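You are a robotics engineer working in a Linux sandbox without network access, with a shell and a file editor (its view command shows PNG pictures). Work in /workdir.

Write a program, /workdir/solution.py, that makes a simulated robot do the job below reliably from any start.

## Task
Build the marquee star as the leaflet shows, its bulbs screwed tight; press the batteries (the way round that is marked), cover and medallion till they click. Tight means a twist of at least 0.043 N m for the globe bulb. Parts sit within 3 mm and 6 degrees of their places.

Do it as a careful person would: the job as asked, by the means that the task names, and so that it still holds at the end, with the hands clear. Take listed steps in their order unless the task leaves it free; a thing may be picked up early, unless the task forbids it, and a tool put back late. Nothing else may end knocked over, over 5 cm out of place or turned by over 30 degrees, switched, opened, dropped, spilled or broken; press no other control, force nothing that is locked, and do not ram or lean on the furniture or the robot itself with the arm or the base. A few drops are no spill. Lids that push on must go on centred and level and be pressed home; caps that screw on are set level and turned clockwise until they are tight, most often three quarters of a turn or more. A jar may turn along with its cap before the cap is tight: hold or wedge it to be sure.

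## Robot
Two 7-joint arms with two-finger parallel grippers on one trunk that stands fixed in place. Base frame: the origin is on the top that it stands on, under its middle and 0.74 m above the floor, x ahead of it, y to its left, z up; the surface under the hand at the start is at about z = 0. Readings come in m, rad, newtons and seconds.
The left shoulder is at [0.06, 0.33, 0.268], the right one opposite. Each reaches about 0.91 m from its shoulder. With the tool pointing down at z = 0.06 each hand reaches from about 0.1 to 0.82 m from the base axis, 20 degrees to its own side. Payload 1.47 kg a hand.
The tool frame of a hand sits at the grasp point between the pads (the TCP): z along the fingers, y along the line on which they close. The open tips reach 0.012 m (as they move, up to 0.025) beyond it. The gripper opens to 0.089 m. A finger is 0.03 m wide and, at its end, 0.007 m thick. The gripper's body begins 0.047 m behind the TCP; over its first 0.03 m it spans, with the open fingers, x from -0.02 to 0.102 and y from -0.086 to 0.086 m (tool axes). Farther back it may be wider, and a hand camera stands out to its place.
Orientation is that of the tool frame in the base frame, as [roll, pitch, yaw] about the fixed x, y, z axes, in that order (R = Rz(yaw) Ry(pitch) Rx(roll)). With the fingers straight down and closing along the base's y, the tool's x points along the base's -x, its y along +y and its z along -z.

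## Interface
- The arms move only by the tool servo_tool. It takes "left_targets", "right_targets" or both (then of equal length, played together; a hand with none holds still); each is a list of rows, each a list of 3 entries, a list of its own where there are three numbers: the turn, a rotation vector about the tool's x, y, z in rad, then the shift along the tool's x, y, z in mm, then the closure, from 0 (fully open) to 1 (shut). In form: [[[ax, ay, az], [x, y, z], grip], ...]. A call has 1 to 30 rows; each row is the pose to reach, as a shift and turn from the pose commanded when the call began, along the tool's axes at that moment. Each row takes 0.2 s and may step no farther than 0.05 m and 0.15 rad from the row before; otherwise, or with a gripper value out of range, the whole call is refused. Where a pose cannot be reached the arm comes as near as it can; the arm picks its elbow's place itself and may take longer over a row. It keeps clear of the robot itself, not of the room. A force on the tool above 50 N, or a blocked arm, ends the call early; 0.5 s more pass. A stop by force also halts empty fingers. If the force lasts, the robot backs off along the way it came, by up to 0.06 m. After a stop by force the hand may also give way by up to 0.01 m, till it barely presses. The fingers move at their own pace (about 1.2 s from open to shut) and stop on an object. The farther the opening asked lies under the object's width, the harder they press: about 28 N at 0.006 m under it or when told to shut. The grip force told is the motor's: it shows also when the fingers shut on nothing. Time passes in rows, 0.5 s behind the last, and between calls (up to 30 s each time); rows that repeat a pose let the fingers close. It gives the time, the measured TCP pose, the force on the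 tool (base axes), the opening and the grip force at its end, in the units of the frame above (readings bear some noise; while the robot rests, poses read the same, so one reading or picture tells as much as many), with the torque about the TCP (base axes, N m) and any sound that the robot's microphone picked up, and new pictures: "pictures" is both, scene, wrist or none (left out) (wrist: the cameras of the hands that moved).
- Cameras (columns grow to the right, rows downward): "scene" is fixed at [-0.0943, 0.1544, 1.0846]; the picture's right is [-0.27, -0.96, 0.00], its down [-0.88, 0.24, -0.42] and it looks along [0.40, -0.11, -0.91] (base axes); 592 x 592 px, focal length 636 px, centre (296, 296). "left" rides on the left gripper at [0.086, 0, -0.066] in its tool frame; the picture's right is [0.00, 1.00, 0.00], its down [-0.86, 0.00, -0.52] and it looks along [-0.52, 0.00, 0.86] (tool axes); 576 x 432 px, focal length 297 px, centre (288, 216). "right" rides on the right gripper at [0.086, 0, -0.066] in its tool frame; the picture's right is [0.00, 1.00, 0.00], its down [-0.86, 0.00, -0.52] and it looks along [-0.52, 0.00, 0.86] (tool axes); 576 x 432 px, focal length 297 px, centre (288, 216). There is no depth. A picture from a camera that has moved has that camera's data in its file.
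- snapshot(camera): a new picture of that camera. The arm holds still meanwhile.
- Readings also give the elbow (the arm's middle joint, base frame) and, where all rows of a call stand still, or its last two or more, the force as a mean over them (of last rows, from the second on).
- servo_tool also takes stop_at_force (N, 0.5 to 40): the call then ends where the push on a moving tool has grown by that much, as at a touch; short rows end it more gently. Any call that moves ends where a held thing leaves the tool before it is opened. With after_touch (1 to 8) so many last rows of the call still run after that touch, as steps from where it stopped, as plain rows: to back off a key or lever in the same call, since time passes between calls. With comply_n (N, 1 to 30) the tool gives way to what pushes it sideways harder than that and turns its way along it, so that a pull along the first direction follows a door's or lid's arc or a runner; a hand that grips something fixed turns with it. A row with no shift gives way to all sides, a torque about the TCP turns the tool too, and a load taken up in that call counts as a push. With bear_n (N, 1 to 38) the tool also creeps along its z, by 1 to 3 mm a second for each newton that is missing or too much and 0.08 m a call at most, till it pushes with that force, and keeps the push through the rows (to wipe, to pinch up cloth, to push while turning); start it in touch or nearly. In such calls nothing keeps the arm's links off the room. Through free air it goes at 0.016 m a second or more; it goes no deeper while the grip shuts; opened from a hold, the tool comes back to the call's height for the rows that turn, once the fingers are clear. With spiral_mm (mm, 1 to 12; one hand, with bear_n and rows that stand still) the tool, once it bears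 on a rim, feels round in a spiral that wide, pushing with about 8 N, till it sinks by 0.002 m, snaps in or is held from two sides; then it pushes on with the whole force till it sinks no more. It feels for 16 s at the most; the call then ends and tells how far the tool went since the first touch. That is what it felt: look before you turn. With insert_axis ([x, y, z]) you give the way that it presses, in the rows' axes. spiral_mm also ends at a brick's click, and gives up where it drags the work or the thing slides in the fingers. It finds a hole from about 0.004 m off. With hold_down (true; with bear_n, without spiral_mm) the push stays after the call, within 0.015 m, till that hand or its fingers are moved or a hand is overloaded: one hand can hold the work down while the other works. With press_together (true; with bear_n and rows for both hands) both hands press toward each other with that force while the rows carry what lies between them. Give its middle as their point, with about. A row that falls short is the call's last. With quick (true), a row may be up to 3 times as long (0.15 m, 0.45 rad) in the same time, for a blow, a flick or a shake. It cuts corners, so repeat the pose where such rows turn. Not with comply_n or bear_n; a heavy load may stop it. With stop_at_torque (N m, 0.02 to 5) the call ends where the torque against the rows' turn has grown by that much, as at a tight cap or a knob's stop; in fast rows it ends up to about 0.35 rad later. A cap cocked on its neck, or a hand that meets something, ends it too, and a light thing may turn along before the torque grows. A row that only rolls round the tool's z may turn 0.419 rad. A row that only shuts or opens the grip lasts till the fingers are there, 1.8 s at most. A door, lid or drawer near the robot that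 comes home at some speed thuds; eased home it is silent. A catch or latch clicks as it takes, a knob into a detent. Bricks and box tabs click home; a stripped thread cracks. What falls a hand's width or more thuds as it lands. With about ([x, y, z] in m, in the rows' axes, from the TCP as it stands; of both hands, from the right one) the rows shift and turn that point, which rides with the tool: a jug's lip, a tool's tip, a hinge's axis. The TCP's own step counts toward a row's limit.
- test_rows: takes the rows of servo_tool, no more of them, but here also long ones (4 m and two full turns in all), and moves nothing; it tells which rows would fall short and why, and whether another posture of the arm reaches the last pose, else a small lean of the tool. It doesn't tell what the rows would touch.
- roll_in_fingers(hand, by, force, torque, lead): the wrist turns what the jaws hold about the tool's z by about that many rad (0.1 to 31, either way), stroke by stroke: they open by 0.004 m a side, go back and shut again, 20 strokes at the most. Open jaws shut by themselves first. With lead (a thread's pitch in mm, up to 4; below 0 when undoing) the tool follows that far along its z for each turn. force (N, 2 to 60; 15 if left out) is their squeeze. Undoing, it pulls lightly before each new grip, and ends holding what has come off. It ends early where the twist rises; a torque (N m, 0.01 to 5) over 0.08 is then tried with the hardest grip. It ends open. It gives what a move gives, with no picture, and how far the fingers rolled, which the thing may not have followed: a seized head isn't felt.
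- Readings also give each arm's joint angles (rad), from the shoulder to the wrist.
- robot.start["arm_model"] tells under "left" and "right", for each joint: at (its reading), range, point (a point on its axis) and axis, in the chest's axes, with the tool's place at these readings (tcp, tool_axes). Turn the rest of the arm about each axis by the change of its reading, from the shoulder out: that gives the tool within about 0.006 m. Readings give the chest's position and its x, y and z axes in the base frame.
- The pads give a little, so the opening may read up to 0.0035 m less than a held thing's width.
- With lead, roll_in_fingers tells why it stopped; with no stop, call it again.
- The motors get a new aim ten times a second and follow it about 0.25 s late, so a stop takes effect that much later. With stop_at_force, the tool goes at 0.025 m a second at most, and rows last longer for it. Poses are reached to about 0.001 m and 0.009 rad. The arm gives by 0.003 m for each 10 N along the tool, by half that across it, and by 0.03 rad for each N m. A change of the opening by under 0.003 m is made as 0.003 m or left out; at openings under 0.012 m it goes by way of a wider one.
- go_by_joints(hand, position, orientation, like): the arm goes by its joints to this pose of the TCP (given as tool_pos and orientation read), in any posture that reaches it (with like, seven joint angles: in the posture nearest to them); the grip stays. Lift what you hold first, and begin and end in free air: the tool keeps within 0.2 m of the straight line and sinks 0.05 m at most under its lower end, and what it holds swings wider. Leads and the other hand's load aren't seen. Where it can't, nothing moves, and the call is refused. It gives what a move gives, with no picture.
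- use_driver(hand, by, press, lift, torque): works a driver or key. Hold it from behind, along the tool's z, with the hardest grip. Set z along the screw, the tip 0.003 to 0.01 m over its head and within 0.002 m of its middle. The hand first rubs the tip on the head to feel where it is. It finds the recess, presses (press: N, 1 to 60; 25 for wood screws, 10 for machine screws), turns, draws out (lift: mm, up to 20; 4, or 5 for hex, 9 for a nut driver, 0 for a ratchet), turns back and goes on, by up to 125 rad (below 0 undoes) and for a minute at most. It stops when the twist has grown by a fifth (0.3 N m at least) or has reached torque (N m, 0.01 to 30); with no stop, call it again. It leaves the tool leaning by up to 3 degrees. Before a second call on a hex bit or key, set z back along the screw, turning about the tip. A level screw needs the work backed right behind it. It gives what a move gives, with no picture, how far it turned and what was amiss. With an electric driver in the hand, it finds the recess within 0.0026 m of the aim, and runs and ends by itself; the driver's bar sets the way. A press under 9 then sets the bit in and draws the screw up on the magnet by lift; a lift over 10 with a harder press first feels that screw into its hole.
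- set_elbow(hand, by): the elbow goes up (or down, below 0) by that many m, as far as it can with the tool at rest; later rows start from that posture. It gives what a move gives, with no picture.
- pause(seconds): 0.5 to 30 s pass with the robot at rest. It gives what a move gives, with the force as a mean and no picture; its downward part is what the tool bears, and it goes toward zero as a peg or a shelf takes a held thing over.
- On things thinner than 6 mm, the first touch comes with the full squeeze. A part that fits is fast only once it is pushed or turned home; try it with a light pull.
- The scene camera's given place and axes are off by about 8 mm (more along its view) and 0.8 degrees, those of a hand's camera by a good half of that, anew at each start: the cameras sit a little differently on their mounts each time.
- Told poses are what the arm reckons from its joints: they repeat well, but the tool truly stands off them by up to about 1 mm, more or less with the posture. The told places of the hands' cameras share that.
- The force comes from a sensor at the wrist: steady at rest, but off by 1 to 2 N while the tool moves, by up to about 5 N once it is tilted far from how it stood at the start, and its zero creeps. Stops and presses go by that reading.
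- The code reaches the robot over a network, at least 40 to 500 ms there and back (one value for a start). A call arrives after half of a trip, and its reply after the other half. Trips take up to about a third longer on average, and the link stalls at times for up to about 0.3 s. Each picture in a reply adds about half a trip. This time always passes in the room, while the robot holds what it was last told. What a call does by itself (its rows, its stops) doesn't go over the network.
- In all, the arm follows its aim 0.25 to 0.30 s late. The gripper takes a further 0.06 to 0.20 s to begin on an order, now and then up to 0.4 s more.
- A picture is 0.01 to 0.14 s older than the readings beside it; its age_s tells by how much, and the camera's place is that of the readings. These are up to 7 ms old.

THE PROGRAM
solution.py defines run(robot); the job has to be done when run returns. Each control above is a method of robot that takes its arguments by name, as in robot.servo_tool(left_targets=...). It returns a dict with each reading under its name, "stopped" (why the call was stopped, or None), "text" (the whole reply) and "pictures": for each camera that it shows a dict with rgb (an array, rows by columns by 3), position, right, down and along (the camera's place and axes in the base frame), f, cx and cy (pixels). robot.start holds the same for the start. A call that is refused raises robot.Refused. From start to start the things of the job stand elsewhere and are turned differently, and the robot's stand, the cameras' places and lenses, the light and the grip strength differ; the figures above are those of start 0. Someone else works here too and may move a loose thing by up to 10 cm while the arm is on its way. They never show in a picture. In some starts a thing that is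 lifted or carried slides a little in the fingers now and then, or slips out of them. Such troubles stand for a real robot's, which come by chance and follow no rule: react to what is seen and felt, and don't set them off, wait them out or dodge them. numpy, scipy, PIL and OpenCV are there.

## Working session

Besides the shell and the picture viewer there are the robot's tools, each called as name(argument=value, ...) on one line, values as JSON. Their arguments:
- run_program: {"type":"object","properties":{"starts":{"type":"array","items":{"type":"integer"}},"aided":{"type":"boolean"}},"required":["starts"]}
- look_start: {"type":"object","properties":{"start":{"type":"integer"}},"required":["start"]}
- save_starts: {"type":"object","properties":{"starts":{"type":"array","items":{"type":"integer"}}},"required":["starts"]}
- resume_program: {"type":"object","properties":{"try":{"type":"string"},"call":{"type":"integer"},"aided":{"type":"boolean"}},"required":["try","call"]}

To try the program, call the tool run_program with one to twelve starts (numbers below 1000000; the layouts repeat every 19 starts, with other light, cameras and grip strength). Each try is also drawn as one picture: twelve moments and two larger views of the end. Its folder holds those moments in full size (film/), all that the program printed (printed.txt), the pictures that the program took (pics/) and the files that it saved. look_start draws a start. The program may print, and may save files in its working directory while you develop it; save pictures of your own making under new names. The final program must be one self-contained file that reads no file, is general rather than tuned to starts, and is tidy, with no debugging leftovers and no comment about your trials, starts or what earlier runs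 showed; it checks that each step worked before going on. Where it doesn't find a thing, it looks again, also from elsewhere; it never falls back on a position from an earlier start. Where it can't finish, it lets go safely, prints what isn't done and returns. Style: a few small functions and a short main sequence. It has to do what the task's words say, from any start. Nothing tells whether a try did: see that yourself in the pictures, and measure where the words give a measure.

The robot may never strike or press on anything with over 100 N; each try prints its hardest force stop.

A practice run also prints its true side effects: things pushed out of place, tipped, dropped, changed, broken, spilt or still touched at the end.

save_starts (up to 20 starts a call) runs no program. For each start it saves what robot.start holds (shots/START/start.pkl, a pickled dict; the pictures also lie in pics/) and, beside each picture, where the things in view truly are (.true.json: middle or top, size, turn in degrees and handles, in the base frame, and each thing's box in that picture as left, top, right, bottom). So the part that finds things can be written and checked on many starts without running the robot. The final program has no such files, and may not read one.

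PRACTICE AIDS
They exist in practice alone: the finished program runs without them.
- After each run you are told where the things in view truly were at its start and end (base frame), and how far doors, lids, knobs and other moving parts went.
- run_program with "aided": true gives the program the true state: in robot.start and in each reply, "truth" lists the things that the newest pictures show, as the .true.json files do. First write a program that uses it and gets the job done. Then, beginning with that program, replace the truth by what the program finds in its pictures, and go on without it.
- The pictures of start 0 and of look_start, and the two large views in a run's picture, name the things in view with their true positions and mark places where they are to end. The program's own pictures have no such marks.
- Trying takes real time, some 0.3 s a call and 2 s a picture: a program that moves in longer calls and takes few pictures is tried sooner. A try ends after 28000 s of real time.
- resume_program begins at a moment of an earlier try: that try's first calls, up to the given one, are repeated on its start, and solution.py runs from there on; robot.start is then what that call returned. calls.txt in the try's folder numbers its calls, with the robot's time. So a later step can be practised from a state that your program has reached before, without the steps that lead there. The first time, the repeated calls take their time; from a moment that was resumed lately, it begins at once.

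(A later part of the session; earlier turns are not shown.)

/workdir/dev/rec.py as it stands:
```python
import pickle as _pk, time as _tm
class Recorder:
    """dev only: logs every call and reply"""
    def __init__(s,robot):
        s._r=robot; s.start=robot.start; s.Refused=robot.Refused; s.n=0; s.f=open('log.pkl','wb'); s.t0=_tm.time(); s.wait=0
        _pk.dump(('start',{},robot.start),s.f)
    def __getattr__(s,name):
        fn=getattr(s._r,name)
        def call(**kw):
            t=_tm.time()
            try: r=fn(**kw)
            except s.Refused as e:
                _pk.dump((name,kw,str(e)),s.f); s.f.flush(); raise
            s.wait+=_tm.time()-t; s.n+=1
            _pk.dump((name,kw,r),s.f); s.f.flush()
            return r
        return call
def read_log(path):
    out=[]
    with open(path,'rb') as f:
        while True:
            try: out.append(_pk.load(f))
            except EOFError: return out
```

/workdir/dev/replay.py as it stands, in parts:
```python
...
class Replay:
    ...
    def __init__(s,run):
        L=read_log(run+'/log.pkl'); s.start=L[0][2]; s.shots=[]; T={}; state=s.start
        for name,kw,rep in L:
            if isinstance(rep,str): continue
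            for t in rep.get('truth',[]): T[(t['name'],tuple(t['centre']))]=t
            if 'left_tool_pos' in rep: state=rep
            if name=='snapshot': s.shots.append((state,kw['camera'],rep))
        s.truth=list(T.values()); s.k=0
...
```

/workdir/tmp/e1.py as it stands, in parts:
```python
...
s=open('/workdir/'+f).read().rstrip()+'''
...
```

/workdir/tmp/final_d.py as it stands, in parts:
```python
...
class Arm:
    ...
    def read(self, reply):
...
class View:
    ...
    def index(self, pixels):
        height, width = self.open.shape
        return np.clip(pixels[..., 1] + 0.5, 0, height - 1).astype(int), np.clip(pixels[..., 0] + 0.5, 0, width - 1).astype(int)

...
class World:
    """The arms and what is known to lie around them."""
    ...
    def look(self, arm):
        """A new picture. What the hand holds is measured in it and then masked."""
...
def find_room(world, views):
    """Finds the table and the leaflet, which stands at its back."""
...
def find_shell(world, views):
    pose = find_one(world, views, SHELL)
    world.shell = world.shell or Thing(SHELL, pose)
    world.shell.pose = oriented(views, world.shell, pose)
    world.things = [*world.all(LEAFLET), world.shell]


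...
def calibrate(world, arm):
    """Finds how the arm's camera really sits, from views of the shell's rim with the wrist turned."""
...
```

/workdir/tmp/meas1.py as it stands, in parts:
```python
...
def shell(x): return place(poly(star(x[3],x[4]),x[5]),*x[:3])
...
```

run_program(starts=[0,1,2,3,4,5,6,7,8,9,10,11], aided=true)

```text
start 0: the program ran to its end; ended at 1048 s after 848 calls; force stops 0; side effects: none; picture: runs/034_start0/film.png
truly, at the start (base frame, m): star shell middle [0.345, 0.17, 0.021], turned -90.0 degrees; star face middle [0.335, 0.465, 0.01], turned -175.0 degrees; battery middle [0.171, -0.027, 0.011], turned -110.0 degrees; battery middle [0.215, -0.043, 0.011], turned 70.0 degrees; battery cover middle [0.249, -0.186, 0.008], turned 22.0 degrees; globe bulb middle [0.477, -0.29, 0.016], turned -126.0 degrees; globe bulb middle [0.108, -0.165, 0.016], turned -127.0 degrees; globe bulb middle [0.29, -0.367, 0.016], turned -95.0 degrees; globe bulb middle [0.381, 0.025, 0.022], turned 111.0 degrees; globe bulb middle [0.175, -0.326, 0.016], turned -114.0 degrees; medallion middle [0.597, -0.133, 0.013], turned 59.0 degrees; leaflet middle [0.632, 0.203, 0.133], turned -83.0 degrees; bulb holder middle [0.382, -0.105, 0.01], turned -90.0 degrees; battery rest middle [0.193, -0.035, 0.004], turned -110.0 degrees
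truly, at the end (base frame, m): star shell middle [0.345, 0.17, 0.021], turned -90.0 degrees; star face middle [0.322, 0.164, 0.038], turned 126.0 degrees; globe bulb middle [0.477, -0.29, 0.016], turned -126.0 degrees; globe bulb middle [0.108, -0.165, 0.016], turned -127.0 degrees; globe bulb middle [0.29, -0.367, 0.016], turned -95.0 degrees; globe bulb middle [0.381, 0.026, 0.022], turned 111.0 degrees; globe bulb middle [0.175, -0.326, 0.016], turned -114.0 degrees; medallion middle [0.334, 0.169, 0.053], turned 148.0 degrees; leaflet middle [0.632, 0.203, 0.133], turned -83.0 degrees; battery rest middle [0.193, -0.035, 0.004], turned -110.0 degrees; bulb holder middle [0.382, -0.105, 0.01], turned -90.0 degrees
Setback: dropped
Setback: the medallion is not where it was
Setback: the medallion is not where it was
Not done: medallion

start 1: the program ran to its end; ended at 409 s after 259 calls; force stops 0; side effects: none; picture: runs/034_start1/film.png
truly, at the start (base frame, m): star shell middle [0.296, -0.151, 0.021], turned -91.0 degrees; star face middle [0.213, 0.129, 0.01], turned -97.0 degrees; battery middle [0.218, -0.355, 0.011], turned -88.0 degrees; battery middle [0.264, -0.353, 0.011], turned 92.0 degrees; battery cover middle [0.207, -0.472, 0.008], turned -132.0 degrees; globe bulb middle [0.498, -0.33, 0.016], turned -107.0 degrees; globe bulb middle [0.214, -0.641, 0.016], turned -72.0 degrees; globe bulb middle [0.522, -0.465, 0.016], turned 122.0 degrees; globe bulb middle [0.412, -0.372, 0.036], turned -90.0 degrees; globe bulb middle [0.517, -0.41, 0.016], turned -157.0 degrees; medallion middle [0.324, -0.552, 0.013], turned 28.0 degrees; leaflet middle [0.555, -0.021, 0.133], turned -87.0 degrees; bulb holder middle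 [0.382, -0.405, 0.01], turned -90.0 degrees; battery rest middle [0.241, -0.354, 0.004], turned -88.0 degrees; zero-shaped numeral middle [0.25, -1.057, 0.008], turned -85.0 degrees
truly, at the end (base frame, m): star shell middle [0.296, -0.151, 0.021], turned -91.0 degrees; star face middle [0.213, 0.129, 0.01], turned -97.0 degrees; battery middle [0.268, -0.15, 0.013], turned -91.0 degrees; battery cover middle [0.301, -0.152, 0.025], turned 116.0 degrees; globe bulb middle [0.498, -0.33, 0.016], turned -107.0 degrees; globe bulb middle [0.214, -0.641, 0.016], turned -72.0 degrees; globe bulb middle [0.522, -0.465, 0.016], turned 122.0 degrees; globe bulb middle [0.412, -0.372, 0.036], turned -90.0 degrees; globe bulb middle [0.517, -0.41, 0.016], turned -157.0 degrees; medallion middle [0.324, -0.552, 0.013], turned 28.0 degrees; bulb holder middle [0.382, -0.405, 0.01], turned -90.0 degrees; battery rest middle [0.241, -0.353, 0.004], turned -88.0 degrees
Setback: dropped
Setback: a part is missing
Setback: a part is missing
Not done: cover, face, medallion

start 2: the program ran to its end; ended at 485 s after 321 calls; force stops 0; side effects: none; picture: runs/034_start2/film.png
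truly, at the start (base frame, m): star shell middle [0.292, 0.251, 0.021], turned 9.0 degrees; star face middle [0.233, 0.551, 0.01], turned -164.0 degrees; battery middle [0.178, 0.024, 0.011], turned -81.0 degrees; battery middle [0.223, 0.031, 0.011], turned 99.0 degrees; battery cover middle [0.204, -0.095, 0.008], turned -33.0 degrees; globe bulb middle [0.211, -0.189, 0.016], turned -31.0 degrees; globe bulb middle [0.027, 0.133, 0.016], turned 129.0 degrees; globe bulb middle [0.322, -0.278, 0.016], turned 3.0 degrees; globe bulb middle [0.445, -0.11, 0.016], turned -74.0 degrees; globe bulb middle [0.083, -0.183, 0.016], turned 95.0 degrees; medallion middle [0.098, -0.11, 0.013], turned 156.0 degrees; bulb holder middle [0.332, -0.055, 0.01], turned -90.0 degrees; leaflet middle [0.588, 0.318, 0.133], turned -88.0 degrees; battery rest middle [0.201, 0.028, 0.004], turned -81.0 degrees
truly, at the end (base frame, m): star shell middle [0.292, 0.252, 0.021], turned 9.0 degrees; star face middle [0.293, 0.242, 0.052], turned 12.0 degrees; globe bulb middle [0.211, -0.189, 0.016], turned -31.0 degrees; globe bulb middle [0.027, 0.133, 0.016], turned 129.0 degrees; globe bulb middle [0.083, -0.183, 0.016], turned 95.0 degrees; medallion middle [0.098, -0.11, 0.013], turned 156.0 degrees; battery rest middle [0.2, 0.028, 0.004], turned -81.0 degrees; leaflet middle [0.588, 0.318, 0.133], turned -88.0 degrees; bulb holder middle [0.332, -0.055, 0.01], turned -90.0 degrees
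Setback: dropped
Setback: the face is not where it was
Setback: the face is not where it was
Not done: face, medallion

start 3: the program ran to its end; ended at 462 s after 313 calls; force stops 0; side effects: none; picture: runs/034_start3/film.png
truly, at the start (base frame, m): star shell middle [0.521, 0.087, 0.021], turned -77.0 degrees; star face middle [0.826, -0.015, 0.01], turned 0.0 degrees; battery middle [0.271, 0.076, 0.011], turned 177.0 degrees; battery middle [0.268, 0.03, 0.011], turned -3.0 degrees; battery cover middle [0.148, 0.173, 0.008], turned -80.0 degrees; globe bulb middle [0.031, 0.118, 0.016], turned -120.0 degrees; globe bulb middle [0.324, 0.187, 0.016], turned -87.0 degrees; globe bulb middle [0.192, 0.001, 0.022], turned 94.0 degrees; globe bulb middle [0.441, -0.111, 0.016], turned 178.0 degrees; globe bulb middle [0.279, -0.214, 0.016], turned -74.0 degrees; medallion middle [0.188, -0.239, 0.013], turned 67.0 degrees; leaflet middle [0.581, -0.303, 0.133], turned -176.0 degrees; battery rest middle [0.27, 0.053, 0.004], turned 177.0 degrees; bulb holder middle [0.182, -0.074, 0.01], turned 176.0 degrees
truly, at the end (base frame, m): star shell middle [0.52, 0.088, 0.021], turned -77.0 degrees; star face middle [0.826, -0.015, 0.01], turned 0.0 degrees; battery middle [0.523, 0.089, 0.013], turned -77.0 degrees; battery cover middle [0.501, 0.083, 0.022], turned -81.0 degrees; globe bulb middle [0.031, 0.118, 0.016], turned -120.0 degrees; globe bulb middle [0.324, 0.187, 0.016], turned -87.0 degrees; globe bulb middle [0.192, 0.001, 0.022], turned 94.0 degrees; globe bulb middle [0.441, -0.111, 0.016], turned 178.0 degrees; globe bulb middle [0.279, -0.214, 0.016], turned -74.0 degrees; medallion middle [0.188, -0.239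, 0.013], turned 67.0 degrees; battery rest middle [0.27, 0.053, 0.004], turned 177.0 degrees; leaflet middle [0.581, -0.303, 0.133], turned -176.0 degrees; bulb holder middle [0.182, -0.074, 0.01], turned 176.0 degrees
Setback: dropped
Setback: the cover is not where it was
Setback: the cover is not where it was
Not done: cover, face, medallion

start 4: the program ran to its end; ended at 2137 s after 1393 calls; force stops 0; side effects: none; picture: runs/034_start4/film.png
truly, at the start (base frame, m): star shell middle [0.197, 0.135, 0.021], turned 177.0 degrees; star face middle [0.314, 0.448, 0.01], turned -72.0 degrees; battery middle [0.146, -0.045, 0.011], turned -100.0 degrees; battery middle [0.191, -0.053, 0.011], turned 80.0 degrees; battery cover middle [0.144, -0.162, 0.008], turned -57.0 degrees; globe bulb middle [0.375, 0.048, 0.016], turned 115.0 degrees; globe bulb middle [0.495, -0.269, 0.016], turned -87.0 degrees; globe bulb middle [0.167, -0.283, 0.016], turned 150.0 degrees; globe bulb middle [0.245, -0.076, 0.016], turned 140.0 degrees; globe bulb middle [0.406, -0.338, 0.016], turned 146.0 degrees; medallion middle [0.019, -0.184, 0.013], turned 90.0 degrees; leaflet middle [0.589, 0.049, 0.133], turned -94.0 degrees; bulb holder middle [0.332, -0.155, 0.01], turned -90.0 degrees; battery rest middle [0.168, -0.049, 0.004], turned -100.0 degrees
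truly, at the end (base frame, m): star shell middle [0.197, 0.135, 0.021], turned 177.0 degrees; star face middle [0.197, 0.137, 0.038], turned 177.0 degrees; globe bulb middle [0.375, 0.048, 0.016], turned 115.0 degrees; globe bulb middle [0.495, -0.269, 0.016], turned -87.0 degrees; globe bulb middle [0.167, -0.283, 0.016], turned 150.0 degrees; globe bulb middle [0.245, -0.076, 0.016], turned 140.0 degrees; globe bulb middle [0.406, -0.338, 0.016], turned 146.0 degrees; medallion middle [0.188, 0.158, 0.053], turned 16.0 degrees; battery rest middle [0.168, -0.049, 0.004], turned -100.0 degrees; bulb holder middle [0.332, -0.155, 0.01], turned -90.0 degrees; leaflet middle [0.589, 0.049, 0.133], turned -94.0 degrees
Setback: dropped
Setback: no hand can take the medallion to its place
Setback: no hand can take the medallion to its place
Not done: medallion

start 5: the program ran to its end; ended at 362 s after 252 calls; force stops 0; side effects: none; picture: runs/034_start5/film.png
truly, at the start (base frame, m): star shell middle [0.307, 0.229, 0.021], turned -105.0 degrees; star face middle [0.26, 0.598, 0.01], turned -114.0 degrees; battery middle [0.176, -0.024, 0.011], turned -57.0 degrees; battery middle [0.214, 0.002, 0.011], turned 123.0 degrees; battery cover middle [0.057, 0.195, 0.008], turned -103.0 degrees; globe bulb middle [0.337, -0.308, 0.016], turned 17.0 degrees; globe bulb middle [0.431, -0.124, 0.016], turned -134.0 degrees; globe bulb middle [0.456, -0.205, 0.016], turned 63.0 degrees; globe bulb middle [0.192, -0.236, 0.016], turned -85.0 degrees; globe bulb middle [0.108, -0.124, 0.016], turned -158.0 degrees; medallion middle [0.087, -0.009, 0.013], turned -12.0 degrees; leaflet middle [0.582, 0.245, 0.133], turned -87.0 degrees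; bulb holder middle [0.332, -0.055, 0.01], turned -90.0 degrees; battery rest middle [0.195, -0.011, 0.004], turned -57.0 degrees
truly, at the end (base frame, m): star shell middle [0.307, 0.229, 0.021], turned -105.0 degrees; star face middle [0.26, 0.598, 0.01], turned -114.0 degrees; battery middle [0.309, 0.228, 0.013], turned -105.0 degrees; battery middle [0.28, 0.236, 0.013], turned -105.0 degrees; battery cover middle [0.248, 0.244, 0.033], turned 75.0 degrees; globe bulb middle [0.337, -0.308, 0.016], turned 17.0 degrees; globe bulb middle [0.431, -0.124, 0.016], turned -134.0 degrees; globe bulb middle [0.456, -0.205, 0.016], turned 63.0 degrees; globe bulb middle [0.192, -0.236, 0.016], turned -85.0 degrees; globe bulb middle [0.108, -0.124, 0.016], turned -158.0 degrees; medallion middle [0.087, -0.009, 0.013], turned -12.0 degrees
Setback: dropped
Setback: a part is missing
Setback: a part is missing
Not done: cover, face, medallion

start 6: the program ran to its end; ended at 2003 s after 1570 calls; force stops 0; side effects: none; picture: runs/034_start6/film.png
truly, at the start (base frame, m): star shell middle [0.348, 0.161, 0.021], turned -90.0 degrees; star face middle [0.291, 0.487, 0.01], turned -176.0 degrees; battery middle [0.163, -0.042, 0.011], turned -95.0 degrees; battery middle [0.209, -0.046, 0.011], turned 85.0 degrees; battery cover middle [0.155, 0.156, 0.008], turned -123.0 degrees; globe bulb middle [0.352, -0.273, 0.017], turned -172.0 degrees; globe bulb middle [0.145, 0.046, 0.016], turned -64.0 degrees; globe bulb middle [0.491, -0.168, 0.016], turned -179.0 degrees; globe bulb middle [0.497, 0.022, 0.017], turned -99.0 degrees; globe bulb middle [0.139, -0.154, 0.016], turned 176.0 degrees; medallion middle [0.531, -0.099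, 0.013], turned -16.0 degrees; bulb holder middle [0.382, -0.105, 0.01], turned -90.0 degrees; leaflet middle [0.636, 0.267, 0.133], turned -92.0 degrees; battery rest middle [0.186, -0.044, 0.004], turned -95.0 degrees
truly, at the end (base frame, m): star shell middle [0.346, 0.161, 0.021], turned -89.0 degrees; star face middle [0.291, 0.487, 0.01], turned -176.0 degrees; battery middle [0.348, 0.161, 0.013], turned -89.0 degrees; battery middle [0.316, 0.161, 0.019], turned -80.0 degrees; battery cover middle [0.155, 0.156, 0.008], turned -123.0 degrees; globe bulb middle [0.352, -0.273, 0.017], turned -172.0 degrees; globe bulb middle [0.145, 0.046, 0.016], turned -64.0 degrees; globe bulb middle [0.491, -0.168, 0.016], turned -179.0 degrees; globe bulb middle [0.497, 0.022, 0.017], turned -99.0 degrees; globe bulb middle [0.139, -0.154, 0.016], turned 176.0 degrees; medallion middle [0.531, -0.099, 0.013], turned -16.0 degrees; battery rest middle [0.187, -0.044, 0.004], turned -95.0 degrees; bulb holder middle [0.382, -0.105, 0.01], turned -90.0 degrees; leaflet middle [0.636, 0.267, 0.133], turned -92.0 degrees
Setback: dropped
Setback: no hand can take the battery to its place
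Setback: no hand can take the battery to its place
Setback: no hand can take the battery to its place
Not done: battery, cover, face, medallion

start 7: the program ran to its end; ended at 461 s after 312 calls; force stops 0; side effects: none; picture: runs/034_start7/film.png
truly, at the start (base frame, m): star shell middle [0.357, 0.241, 0.021], turned -87.0 degrees; star face middle [0.236, 0.533, 0.01], turned 1.0 degrees; battery middle [0.242, 0.055, 0.011], turned -95.0 degrees; battery middle [0.288, 0.051, 0.011], turned 85.0 degrees; battery cover middle [0.098, 0.056, 0.008], turned -24.0 degrees; globe bulb middle [0.137, 0.185, 0.016], turned -90.0 degrees; globe bulb middle [0.242, -0.072, 0.016], turned -10.0 degrees; globe bulb middle [0.294, -0.228, 0.016], turned -54.0 degrees; globe bulb middle [0.537, -0.046, 0.016], turned -11.0 degrees; globe bulb middle [0.098, -0.074, 0.016], turned 73.0 degrees; medallion middle [0.382, -0.272, 0.013], turned -123.0 degrees; leaflet middle [0.63, 0.23, 0.133], turned -85.0 degrees; bulb holder middle [0.382, -0.055, 0.01], turned -90.0 degrees; battery rest middle [0.265, 0.053, 0.004], turned -95.0 degrees
truly, at the end (base frame, m): star shell middle [0.357, 0.242, 0.021], turned -87.0 degrees; star face middle [0.354, 0.231, 0.052], turned -99.0 degrees; globe bulb middle [0.137, 0.185, 0.016], turned -90.0 degrees; globe bulb middle [0.242, -0.072, 0.016], turned -10.0 degrees; globe bulb middle [0.294, -0.228, 0.016], turned -54.0 degrees; globe bulb middle [0.537, -0.046, 0.016], turned -11.0 degrees; globe bulb middle [0.098, -0.074, 0.016], turned 73.0 degrees; medallion middle [0.382, -0.272, 0.013], turned -123.0 degrees; battery rest middle [0.265, 0.053, 0.004], turned -95.0 degrees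; leaflet middle [0.63, 0.23, 0.133], turned -85.0 degrees; bulb holder middle [0.382, -0.055, 0.01], turned -90.0 degrees
Setback: dropped
Setback: the face is not where it was
Setback: the face is not where it was
Not done: face, medallion

start 8: the program ran to its end; ended at 1238 s after 866 calls; force stops 0; side effects: none; picture: runs/034_start8/film.png
truly, at the start (base frame, m): star shell middle [0.353, 0.176, 0.021], turned -89.0 degrees; star face middle [0.314, 0.512, 0.01], turned -4.0 degrees; battery middle [0.169, -0.04, 0.011], turned -125.0 degrees; battery middle [0.207, -0.066, 0.011], turned 55.0 degrees; battery cover middle [0.124, -0.181, 0.008], turned -92.0 degrees; globe bulb middle [0.563, -0.082, 0.016], turned 118.0 degrees; globe bulb middle [0.445, 0.003, 0.017], turned 77.0 degrees; globe bulb middle [0.45, -0.136, 0.016], turned -92.0 degrees; globe bulb middle [0.315, -0.301, 0.016], turned -45.0 degrees; medallion middle [0.107, 0.16, 0.013], turned -151.0 degrees; bulb holder middle [0.369, -0.103, 0.01], turned -93.0 degrees; leaflet middle [0.641, 0.181, 0.133], turned -85.0 degrees; battery rest middle [0.188, -0.053, 0.004], turned -125.0 degrees
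truly, at the end (base frame, m): star shell middle [0.354, 0.176, 0.021], turned -89.0 degrees; star face middle [0.314, 0.512, 0.01], turned -4.0 degrees; battery middle [0.356, 0.176, 0.013], turned -89.0 degrees; battery middle [0.326, 0.175, 0.019], turned -88.0 degrees; battery cover middle [0.124, -0.181, 0.008], turned -92.0 degrees; globe bulb middle [0.563, -0.082, 0.016], turned 118.0 degrees; globe bulb middle [0.445, 0.003, 0.017], turned 77.0 degrees; globe bulb middle [0.315, -0.301, 0.016], turned -45.0 degrees; medallion middle [0.107, 0.16, 0.013], turned -151.0 degrees; battery rest middle [0.188, -0.053, 0.004], turned -125.0 degrees; leaflet middle [0.641, 0.181, 0.133], turned -85.0 degrees; bulb holder middle [0.369, -0.103, 0.01], turned -93.0 degrees
Setback: dropped
Setback: no hand can take the battery to its place
Setback: the left arm can't get there
Not done: battery, cover, face, medallion

start 9: the program ran to its end; ended at 1018 s after 831 calls; force stops 0; side effects: none; picture: runs/034_start9/film.png
truly, at the start (base frame, m): star shell middle [0.34, 0.068, 0.021], turned -86.0 degrees; star face middle [0.333, 0.393, 0.01], turned -84.0 degrees; battery middle [0.23, -0.173, 0.011], turned -98.0 degrees; battery middle [0.276, -0.18, 0.011], turned 82.0 degrees; battery cover middle [0.515, -0.226, 0.008], turned -106.0 degrees; globe bulb middle [0.352, -0.139, 0.036], turned -90.0 degrees; globe bulb middle [0.303, -0.275, 0.022], turned -162.0 degrees; globe bulb middle [0.452, -0.109, 0.016], turned 70.0 degrees; medallion middle [0.456, -0.356, 0.013], turned -37.0 degrees; leaflet middle [0.63, 0.055, 0.133], turned -89.0 degrees; bulb holder middle [0.382, -0.205, 0.01], turned -90.0 degrees; battery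 rest middle [0.253, -0.177, 0.004], turned -98.0 degrees
truly, at the end (base frame, m): star shell middle [0.34, 0.068, 0.021], turned -86.0 degrees; star face middle [0.34, 0.068, 0.038], turned -86.0 degrees; globe bulb middle [0.352, -0.139, 0.036], turned -90.0 degrees; globe bulb middle [0.303, -0.275, 0.022], turned -162.0 degrees; globe bulb middle [0.032, -0.137, 0.016], turned 168.0 degrees; globe bulb middle [0.103, 0.007, 0.016], turned 113.0 degrees; globe bulb middle [0.452, -0.109, 0.016], turned 70.0 degrees; medallion middle [0.316, 0.049, 0.052], turned 144.0 degrees; battery rest middle [0.255, -0.176, 0.004], turned -99.0 degrees; leaflet middle [0.63, 0.055, 0.133], turned -89.0 degrees; bulb holder middle [0.382, -0.205, 0.01], turned -90.0 degrees
Setback: dropped
Setback: the medallion is not where it was
Setback: no hand can take the medallion to its place
Not done: medallion

start 10: the program ran to its end; ended at 2027 s after 1642 calls; force stops 0; side effects: none; picture: runs/034_start10/film.png
truly, at the start (base frame, m): star shell middle [0.314, 0.177, 0.021], turned -90.0 degrees; star face middle [0.388, 0.489, 0.01], turned 97.0 degrees; battery middle [0.218, -0.045, 0.011], turned -92.0 degrees; battery middle [0.264, -0.047, 0.011], turned 88.0 degrees; battery cover middle [0.247, -0.24, 0.008], turned 117.0 degrees; globe bulb middle [0.305, -0.022, 0.023], turned 95.0 degrees; globe bulb middle [0.091, -0.098, 0.016], turned -108.0 degrees; globe bulb middle [0.11, 0.046, 0.016], turned -167.0 degrees; globe bulb middle [0.502, -0.17, 0.016], turned -63.0 degrees; globe bulb middle [0.373, -0.219, 0.016], turned -171.0 degrees; medallion middle [0.236, -0.127, 0.013], turned -173.0 degrees; bulb holder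 middle [0.382, -0.105, 0.01], turned -90.0 degrees; leaflet middle [0.634, 0.233, 0.133], turned -88.0 degrees; battery rest middle [0.241, -0.046, 0.004], turned -92.0 degrees
truly, at the end (base frame, m): star shell middle [0.314, 0.177, 0.021], turned -90.0 degrees; star face middle [0.388, 0.489, 0.01], turned 97.0 degrees; battery middle [0.283, 0.18, 0.02], turned -82.0 degrees; battery middle [0.316, 0.177, 0.013], turned -90.0 degrees; battery cover middle [0.247, -0.24, 0.008], turned 117.0 degrees; globe bulb middle [0.303, -0.022, 0.021], turned 95.0 degrees; globe bulb middle [0.091, -0.098, 0.016], turned -108.0 degrees; globe bulb middle [0.11, 0.046, 0.016], turned -167.0 degrees; globe bulb middle [0.502, -0.17, 0.016], turned -63.0 degrees; globe bulb middle [0.373, -0.219, 0.016], turned -171.0 degrees; battery rest middle [0.238, -0.047, 0.004], turned -91.0 degrees; bulb holder middle [0.382, -0.105, 0.01], turned -90.0 degrees; leaflet middle [0.634, 0.233, 0.133], turned -88.0 degrees
Setback: the battery has left the fingers
Setback: no hand can take the battery to its place
Setback: no hand can take the battery to its place
Setback: the battery is not where it was
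Not done: battery, cover, face, medallion

start 11: the program ran to its end; ended at 1154 s after 804 calls; force stops 0; side effects: none; picture: runs/034_start11/film.png
truly, at the start (base frame, m): star shell middle [0.314, 0.229, 0.021], turned -86.0 degrees; star face middle [0.216, 0.535, 0.01], turned 96.0 degrees; battery middle [0.116, 0.022, 0.011], turned -108.0 degrees; battery middle [0.16, 0.008, 0.011], turned 72.0 degrees; battery cover middle [0.052, -0.123, 0.008], turned 60.0 degrees; globe bulb middle [0.119, 0.111, 0.016], turned 1.0 degrees; globe bulb middle [0.44, 0.012, 0.016], turned -87.0 degrees; globe bulb middle [0.225, -0.125, 0.016], turned -85.0 degrees; globe bulb middle [0.33, -0.257, 0.016], turned 178.0 degrees; globe bulb middle [0.144, -0.209, 0.016], turned 26.0 degrees; medallion middle [0.23, -0.175, 0.013], turned -1.0 degrees; leaflet middle [0.591, 0.252, 0.133], turned -93.0 degrees; bulb holder middle [0.332, -0.055, 0.01], turned -90.0 degrees; battery rest middle [0.138, 0.015, 0.004], turned -108.0 degrees
truly, at the end (base frame, m): star shell middle [0.314, 0.23, 0.021], turned -86.0 degrees; star face middle [0.305, 0.241, 0.038], turned -15.0 degrees; globe bulb middle [0.119, 0.111, 0.016], turned 1.0 degrees; globe bulb middle [0.44, 0.012, 0.016], turned -87.0 degrees; globe bulb middle [0.223, -0.125, 0.016], turned -103.0 degrees; medallion middle [0.289, 0.231, 0.053], turned 78.0 degrees; leaflet middle [0.591, 0.252, 0.133], turned -93.0 degrees; battery rest middle [0.137, 0.015, 0.004], turned -108.0 degrees; bulb holder middle [0.332, -0.055, 0.01], turned -90.0 degrees
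Setback: dropped
Setback: the medallion is not where it was
Setback: no hand can take the medallion to its place
Not done: medallion
```

```bash
cd /workdir; grep -hE "DROPPED|TRUTH" runs/034_start*/dev.txt | cut -c1-260; grep -h END runs/034_start*/dev.txt | tr '\n' ';'; python - <<'E'
import glob,cv2,numpy as np
ims=[]
for n in range(12):
    fs=sorted(glob.glob('/workdir/runs/034_start%d/close_*.jpg'%n))
    for f in fs[:4:3] if fs else []:
        im=cv2.imread(f)[:340,80:496]; im=cv2.resize(im,(312,255),interpolation=cv2.INTER_AREA); cv2.putText(im,str(n),(4,20),0,.7,(0,255,255),2); ims.append(im)
while len(ims)%6: ims.append(ims[0]*0)
cv2.imwrite('/workdir/tmp/mon.jpg',np.vstack([np.hstack(ims[i:i+6]) for i in range(0,len(ims),6)]))
E
```

```text
204  310 DROPPED medallion h 28 [ 1.5 -2.2]
266  418 TRUTH [('star shell', [345.0, 170.0, 21.0], -90.0, 0), ('medallion', [334.0, 169.0, 53.0], 148.0, 14)]
151  232 DROPPED cover h 32 [3.5 1.6]
214  349 TRUTH [('star shell', [296.0, -151.0, 21.0], -91.0, 0), ('battery cover', [301.0, -152.0, 25.0], 116.0, 21)]
228  394 DROPPED medallion h 46 [-6.1 -2.9]
286  498 TRUTH [('star shell', [314.0, 230.0, 21.0], -86.0, 0), ('medallion', [289.0, 231.0, 53.0], 78.0, 32)]
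187  266 DROPPED face h 38 [ 1.3 -9.2]
246  362 TRUTH [('star shell', [292.0, 252.0, 21.0], 9.0, 0), ('star face', [293.0, 242.0, 52.0], 12.0, 0)]
145  198 DROPPED cover h 73 [ 2.  -5.2]
215  307 TRUTH [('star shell', [520.0, 88.0, 21.0], -77.0, 0), ('battery cover', [501.0, 83.0, 22.0], -81.0, 17)]
219  372 DROPPED medallion h 52 [-5.9  9.5]
277  486 TRUTH [('star shell', [197.0, 135.0, 21.0], 177.0, 0), ('medallion', [188.0, 158.0, 53.0], 16.0, 32)]
146  205 DROPPED cover h 51 [-8.4  3.6]
208  310 TRUTH [('star shell', [307.0, 229.0, 21.0], -105.0, 0), ('battery cover', [248.0, 244.0, 33.0], 75.0, 124)]
 79  116 DROPPED battery h 68 [-3.8  6.4]
140  222 TRUTH [('star shell', [348.0, 161.0, 21.0], -90.0, 0), ('battery', [164.0, -42.0, 11.0], -95.0, 9), ('battery', [323.0, 166.0, 21.0], -100.0, 52)]
184  257 DROPPED face h 68 [-2.2 -7.1]
242  352 TRUTH [('star shell', [357.0, 242.0, 21.0], -87.0, 0), ('star face', [354.0, 231.0, 52.0], -99.0, 0)]
107  154 DROPPED battery h 26 [2.8 1.5]
166  255 TRUTH [('star shell', [353.0, 176.0, 21.0], -89.0, 0), ('battery', [355.0, 176.0, 13.0], -89.0, 0), ('battery', [325.0, 175.0, 19.0], -91.0, 22)]
202  287 DROPPED medallion h 60 [-12.6 -15. ]
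263  389 TRUTH [('star shell', [340.0, 68.0, 21.0], -86.0, 0), ('medallion', [316.0, 49.0, 52.0], 144.0, 30)]
848 1048 END real 1343 cpu 183;258  408 END real 769 cpu 120;1642 2027 END real 2762 cpu 582;796 1154 END real 1499 cpu 241;321  484 END real 780 cpu 98;313  462 END real 812 cpu 129;1393 2137 END real 2606 cpu 352;252  362 END real 713 cpu 129;1570 2002 END real 2795 cpu 552;312  460 END real 742 cpu 98;866 1238 END real 1821 cpu 358;831 1018 END real 1460 cpu 225;
```

View /workdir/tmp/mon.jpg

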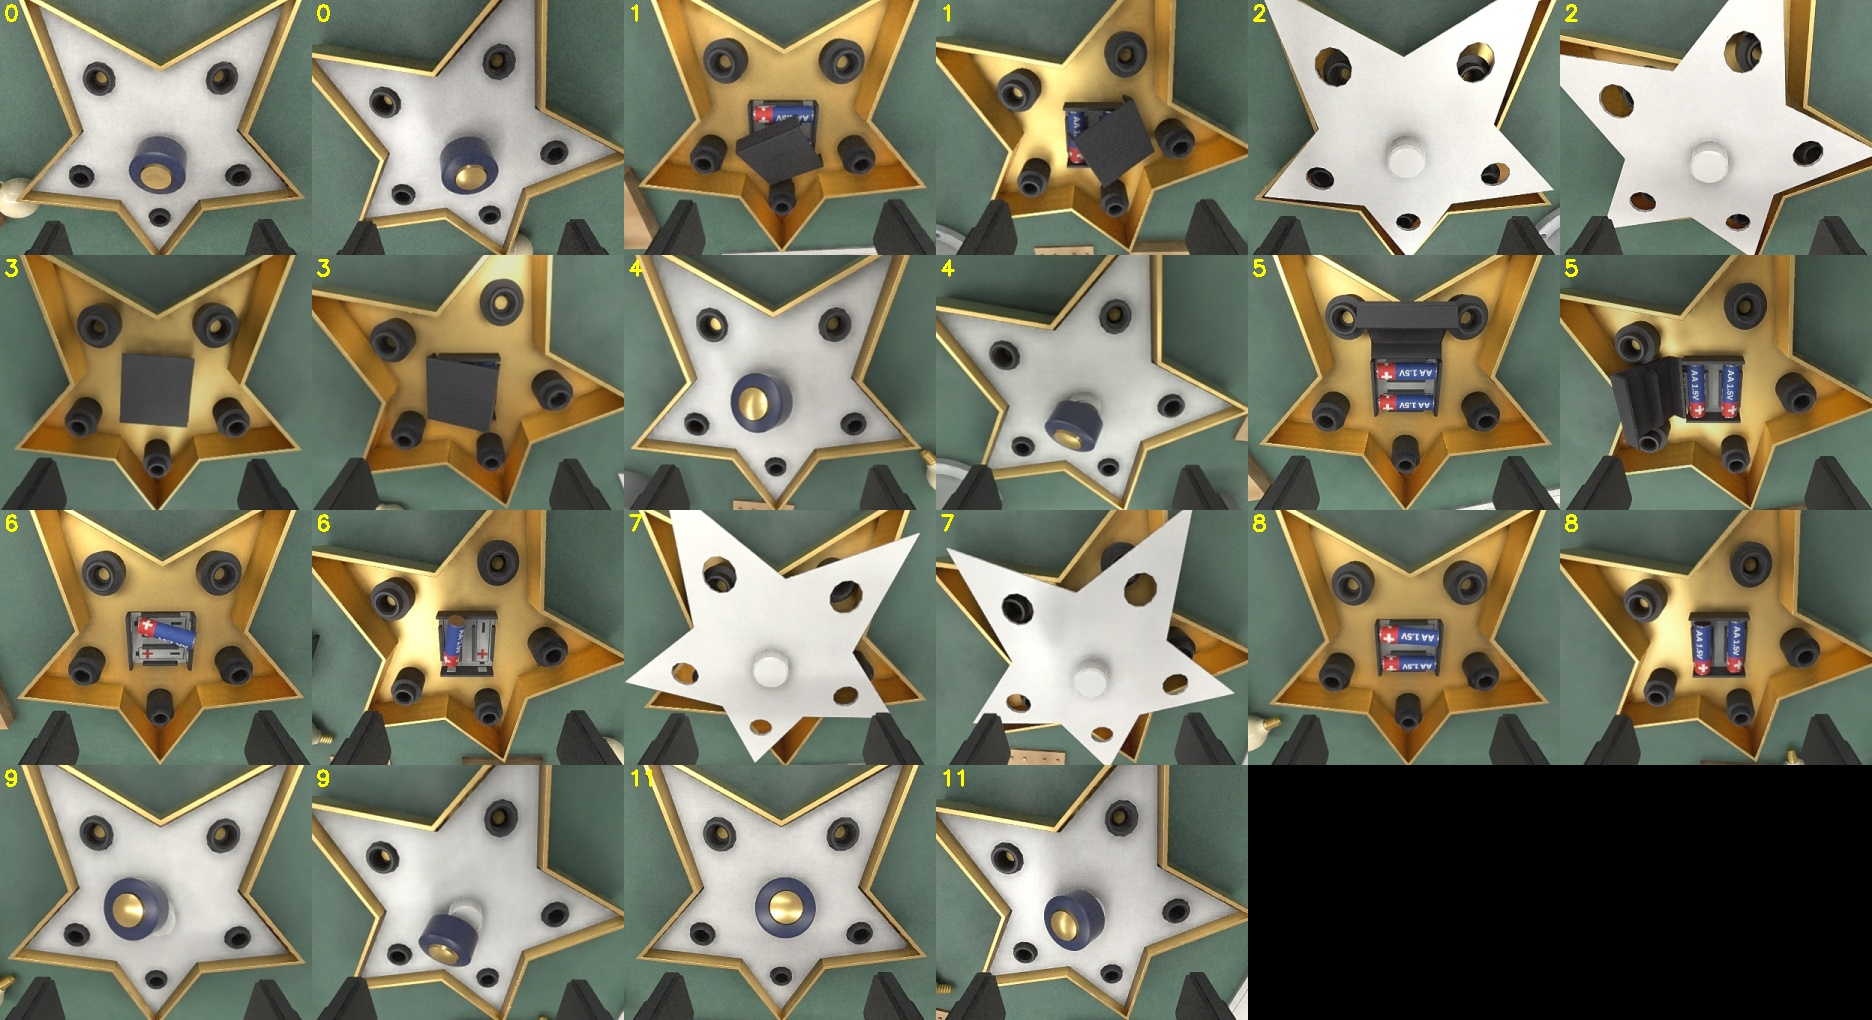

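```bash
cd /workdir && cat tmp/y5.py; sed -n '/DROPPED/,$p' runs/034_start8/dev.txt | cut -c1-190 | head -50; grep -n -B12 -A8 "left the fingers" runs/034_start10/dev.txt | cut -c1-190 | head -40
```

```text
exec(open('/workdir/dev/lib.py').read()); exec(open('/workdir/dev/replay.py').read())
travel=vantage=lambda *a,**k:None
def load_run(run):
    r=Replay(run); w=World(r); r.world=w
    def nxt(): return w.look(w.arms[r.shots[r.k][1]=='right'])
    far=lambda: abs(r.shots[r.k][2]['pictures'][r.shots[r.k][1]]['position'][2]-0.5)<0.02
    v=[]
    while far(): v.append(nxt())
    find_room(w,v); find_shell(w,v)
    for a in reversed(w.arms): calibrate(w,a)
    find_parts(w,v); w.things=[t for t in w.things if t.kind not in POSTURES]
    groups=[(True,v,[r.shots[i][2].get('truth',[]) for i in range(len(v))])]
    while r.k<len(r.shots):
        f=far(); T=r.shots[r.k][2].get('truth',[]); x=nxt()
        if f!=groups[-1][0] or len(groups)==1: groups.append((f,[],[]))
        groups[-1][1].append(x); groups[-1][2].append(T)
    return w,groups
if __name__=='__main__' and len(sys.argv)>1:
  for run in sys.argv[1:]:
    w,groups=load_run(run); w.handled={COVER,MEDALLION}
    for f,v,T in groups:
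        if not f: continue
        print(run,len(v))
        for k in (COVER,MEDALLION):
            t=[x for tt in T for x in tt if x['name']==NAMES[k.name]]
            print('  true',k.name,t and (np.round(t[0]['centre'],3)*1000,t[0]['yaw'],t[0]['tilt']),'in',len(t))
            for m,th in sorted(candidates(w,v,k,1),key=lambda e:-e[0])[:3]: print('     ',POSTURES[k].index(th.kind),'%.2f'%m,'like %.2f'%likeness(v,th.kind.probes,th.pose),show(th.pose)[[0,1,2,5]])
            if t and t[0]['centre'][2]>0.025 and k is COVER:
                K=POSTURES[k][1]; P=frame((*t[0]['centre'][:2],0))@turn(z=np.radians(t[0]['yaw']))
                print('      at truth',[round(float(share(v,c,apply(P,p)).mean()),2) for c,_,p in K.probes],'%.2f'%likeness(v,K.probes,P),'sup %.2f'%refine(v,K,P,(.003,.003,.0007,.003,.003,.1))[1])
107  154 DROPPED battery h 26 [2.8 1.5]
107  154 SETBACK in fit_battery : dropped
107  154 == clear_hands
108  157 == survey
151  208 parts True leaflet 543 177 0; shell 341 174 0; face 313 501 0; holder 370 -102 0; battery rest 189 -53 0; battery 322 181 7; cover 123 -181 0; medallion 107 160 0; bulb 307 -297 20;
152  240 CLOSE battery
166  255 TRUTH [('star shell', [353.0, 176.0, 21.0], -89.0, 0), ('battery', [355.0, 176.0, 13.0], -89.0, 0), ('battery', [325.0, 175.0, 19.0], -91.0, 22)]
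166  255 == fit_battery
166  255 choose inf battery [321.9 180.8   7. ] ('right', 'tilt 14') 0.2s
174  267   see battery True sup 0.55 [326.7 164.1   7.    0.    0.  -91.8] moved 17.5 err 11/-12/-1
174  267 choose inf battery [326.7 164.1   7. ] ('left', 'tilt 15') 2.2s
181  279   see battery True sup 0.66 [326.6 170.6   7.    0.    0.  -89.4] moved 6.6 err 5/-12/2
181  279 choose inf battery [326.6 170.6   7. ] ('left', 'tilt 15') 2.3s
185  287     l {'stop_at_force': 4} z 33.9 w 22.8 F -0.1 0.0 0.7 Tz 0.0 q7 2.62 row 10 (left hand): the force on the tool changed by as much as was asked; 
186  287   see battery False sup 0.20 [326.6 170.6   7.    0.    0.  -89.4] moved 0.0 err 5/-12/2
187  289   NO GRIP w 22.3
188  289   see battery True sup 0.56 [327.  170.    7.    0.    0.  -90.2] moved 0.8 err 5/-12/1
188  289 choose inf battery [327. 170.   7.] ('left', 'tilt 6') 2.1s
191  296   see battery False sup 0.15 [327.  170.    7.    0.    0.  -90.2] moved 0.0 err 5/-12/1
194  299   see battery False sup 0.33 [327.  170.    7.    0.    0.  -90.2] moved 0.0 err 5/-12/1
197  303   see battery True sup 0.61 [323.6 173.7   7.    0.    0.  -91.3] moved 5.0 err 2/-12/-0
197  303 choose inf battery [323.6 173.7   7. ] ('left', 'tilt 3') 2.2s
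200  309   see battery False sup 0.36 [323.6 173.7   7.    0.    0.  -91.3] moved 0.0 err 2/-12/-0
203  311   see battery False sup 0.39 [323.6 173.7   7.    0.    0.  -91.3] moved 0.0 err 2/-12/-0
206  315   see battery True sup 0.59 [323.6 173.6   7.    0.    0.  -90.6] moved 0.4 err 2/-12/0
206  315 choose inf battery [323.6 173.6   7. ] ('left', 'tilt 3') 2.2s
209  321   see battery False sup 0.34 [323.6 173.6   7.    0.    0.  -90.6] moved 0.0 err 2/-12/0
212  323   see battery False sup 0.36 [323.6 173.6   7.    0.    0.  -90.6] moved 0.0 err 2/-12/0
215  328   see battery True sup 0.63 [323.7 173.4   7.    0.    0.  -90.9] moved 0.2 err 2/-12/0
215  328 choose inf battery [323.7 173.4   7. ] ('left', 'tilt 3') 2.2s
218  333   see battery False sup 0.31 [323.7 173.4   7.    0.    0.  -90.9] moved 0.0 err 2/-12/0
221  336   see battery False sup 0.31 [323.7 173.4   7.    0.    0.  -90.9] moved 0.0 err 2/-12/0
224  340   see battery True sup 0.58 [322.  173.3   7.    0.    0.  -87.4] moved 2.5 err 3/-12/4
224  340 choose inf battery [322.  173.3   7. ] ('right', 'tilt 14') 0.2s
229  348   see battery False sup 0.25 [322.  173.3   7.    0.    0.  -87.4] moved 0.0 err 3/-12/4
232  351   see battery True sup 0.61 [326.7 175.9  18.    0.    0.  -90.7] moved 12.3 err 2/-1/0
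232  351 choose inf battery [326.7 175.9  18. ] ('left', 'tilt 0') 4.5s
239  365   see battery False sup 0.51 [326.7 175.9  18.    0.    0.  -90.7] moved 0.0 err 2/-1/0
242  368   see battery True sup 0.64 [326.7 178.3  18.    0.    0.  -91. ] moved 2.4 err 4/-1/-0
242  368 choose inf battery [326.7 178.3  18. ] ('left', 'tilt 0') 4.5s
245  374   see battery False sup 0.53 [326.7 178.3  18.    0.    0.  -91. ] moved 0.0 err 4/-1/-0
248  376   see battery True sup 0.58 [326.6 178.2  18.    0.    0.  -91.1] moved 0.2 err 4/-1/-0
248  376 choose inf battery [326.6 178.2  18. ] ('left', 'tilt 0') 4.6s
251  383   see battery False sup 0.54 [326.6 178.2  18.    0.    0.  -91.1] moved 0.0 err 4/-1/-0
254  385   see battery True sup 0.63 [326.7 178.1  18.    0.    0.  -91.3] moved 0.1 err 4/-1/-0
254  385 choose inf battery [326.7 178.1  18. ] ('left', 'tilt 0') 4.4s
257  392   see battery False sup 0.57 [326.7 178.1  18.    0.    0.  -91.3] moved 0.0 err 4/-1/-0
260  394   see battery True sup 0.59 [326.5 178.4  18.    0.    0.  -90.8] moved 0.4 err 4/-1/0
260  394 == shift_one
260  394 choose inf battery [326.5 178.4  18. ] ('left', 'tilt 0') 5.8s
5- 55   63 parts True leaflet 543 232 0; shell 300 177 0; face 398 489 0; holder 381 -106 0; battery rest 239 -48 0; battery 217 -46 11; battery 263 -48 11; cover 245 -241 0; medallion 235 -
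6- 55   63 == fit_battery
7- 55   63 choose inf battery [216.6 -46.4  11. ] ('right', 'tilt 0') 0.4s
8- 61   92   see battery True sup 0.82 [217.5 -46.4  11.    0.    0.  -92.4] moved 0.9 err 1/0/-0
9- 61   92 choose inf battery [217.5 -46.4  11. ] ('right', 'tilt 0') 0.4s
10- 66   97   see battery True sup 0.81 [217.4 -46.7  11.    0.    0.  -92.3] moved 0.3 err 2/0/-0
11- 67   99   gripped w 14.1
12- 72  103   hold battery sup 1.00 change [ 0.6  0.   0.1 -0.   1.5  0.3] err 1/-0/-0
13- 72  103   see shell True sup 1.00 [301.7 175.9   0.    0.    0.   -0.2] moved 2.1 err 1/0/-0
14- 75  107   hold battery sup 0.79 change [ 0.4 -0.5 -1.  -0.  -0.2 -0.2] err 0/1/0
15- 75  107   see shell True sup 0.54 [301.4 175.6   0.    0.    0.   -0.2] moved 0.4 err 1/0/-0
16- 77  112     r {'stop_at_force': 3} z 56.1 w 0.0 F -0.4 -0.6 3.2 Tz 0.0 q7 -0.38 row 1 (right hand): the force on the tool changed by as much as was asked; 
17: 77  112 SETBACK in lower : the battery has left the fingers
18- 77  112 == clear_hands
19- 80  121 == survey
20-126  176 parts True leaflet 543 232 0; shell 304 176 0; face 398 489 0; holder 381 -106 0; battery rest 238 -48 0; battery 262 -48 11; battery 282 181 7; cover 245 -241 0; medallion 235 -
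21-126  176 == fit_battery
22-126  176 choose inf battery [261.9 -48.1  11. ] ('right', 'tilt 0') 0.3s
23-130  213   see battery True sup 0.61 [261.4 -47.2  11.    0.    0.   87.9] moved 3.0 err 1/0/-0
24-130  213 choose inf battery [261.4 -47.2  11. ] ('right', 'tilt 0') 0.3s
25-135  218   see battery True sup 0.60 [261.5 -48.3  11.    0.    0.   87.9] moved 1.1 err 1/0/-0
```

```bash
cd /workdir && export OMP_NUM_THREADS=1 OPENBLAS_NUM_THREADS=1 && cat > tmp/k1.py <<'E'
# cuts the close views after a drop out of the logs
exec(open('/workdir/dev/lib.py').read()); exec(open('/workdir/dev/replay.py').read())
import re
travel=vantage=lambda *a,**k:None
for run in sys.argv[1:]:
    txt=open(run+'/dev.txt').read(); drops=re.findall(r'^ *(\d+) +\d+ CLOSE (\w+)',txt,re.M)
    if not drops: continue
    r=Replay(run); w=World(r); r.world=w
    def nxt(): return w.look(w.arms[r.shots[r.k][1]=='right'])
    far=lambda k: abs(r.shots[k][2]['pictures'][r.shots[k][1]]['position'][2]-0.5)<0.02
    v=[]
    while far(r.k): v.append(nxt())
    find_room(w,v); find_shell(w,v)
    for a in reversed(w.arms): calibrate(w,a)
    L=[x for x in read_log(run+'/log.pkl')[1:] if not isinstance(x[2],str)]; nums=[i+1 for i,x in enumerate(L) if x[0]=='snapshot']
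    for n,name in drops:
        k=[i for i,c in enumerate(nums) if c>int(n)][0]; j=k-1
        while far(j): j-=1
        before=txt[:txt.index('CLOSE '+name)]
        out=dict(start=r.start,mounts=[a.mount for a in w.arms],shell=w.shell.pose,table=w.table,covered=w.covered,leaflet=w.things[0].pose,kind=name,close=r.shots[k:k+4],far=r.shots[j+1:k],mounted=re.findall(r'MOUNTED (\w+)',before))
        pickle.dump(out,open('/workdir/tmp/drop_%s_%s.pkl'%(run.split('/')[-1],name),'wb')); print(run,name,len(out['far']),out['mounted'],flush=True)
E
(python tmp/k1.py runs/034_start{0,1,2,3,4,5} & python tmp/k1.py runs/034_start{7,8,9,11,6}; wait) 2>&1 | tail -15; free -m | head -2
```

```text
runs/034_start7 face 14 ['battery', 'battery', 'cover']
runs/034_start0 medallion 14 ['battery', 'battery', 'cover', 'face']
runs/034_start1 cover 14 ['battery', 'battery']
runs/034_start8 battery 14 ['battery']
runs/034_start2 face 14 ['battery', 'battery', 'cover']
runs/034_start9 medallion 14 ['battery', 'battery', 'cover', 'face']
runs/034_start3 cover 14 ['battery', 'battery']
runs/034_start11 medallion 14 ['battery', 'battery', 'cover', 'face']
runs/034_start4 medallion 14 ['battery', 'battery', 'cover', 'face']
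runs/034_start6 battery 14 []
runs/034_start5 cover 14 ['battery', 'battery']
               total        used        free      shared  buff/cache   available
Mem:            3984         325        2185          13        1710        3659
```

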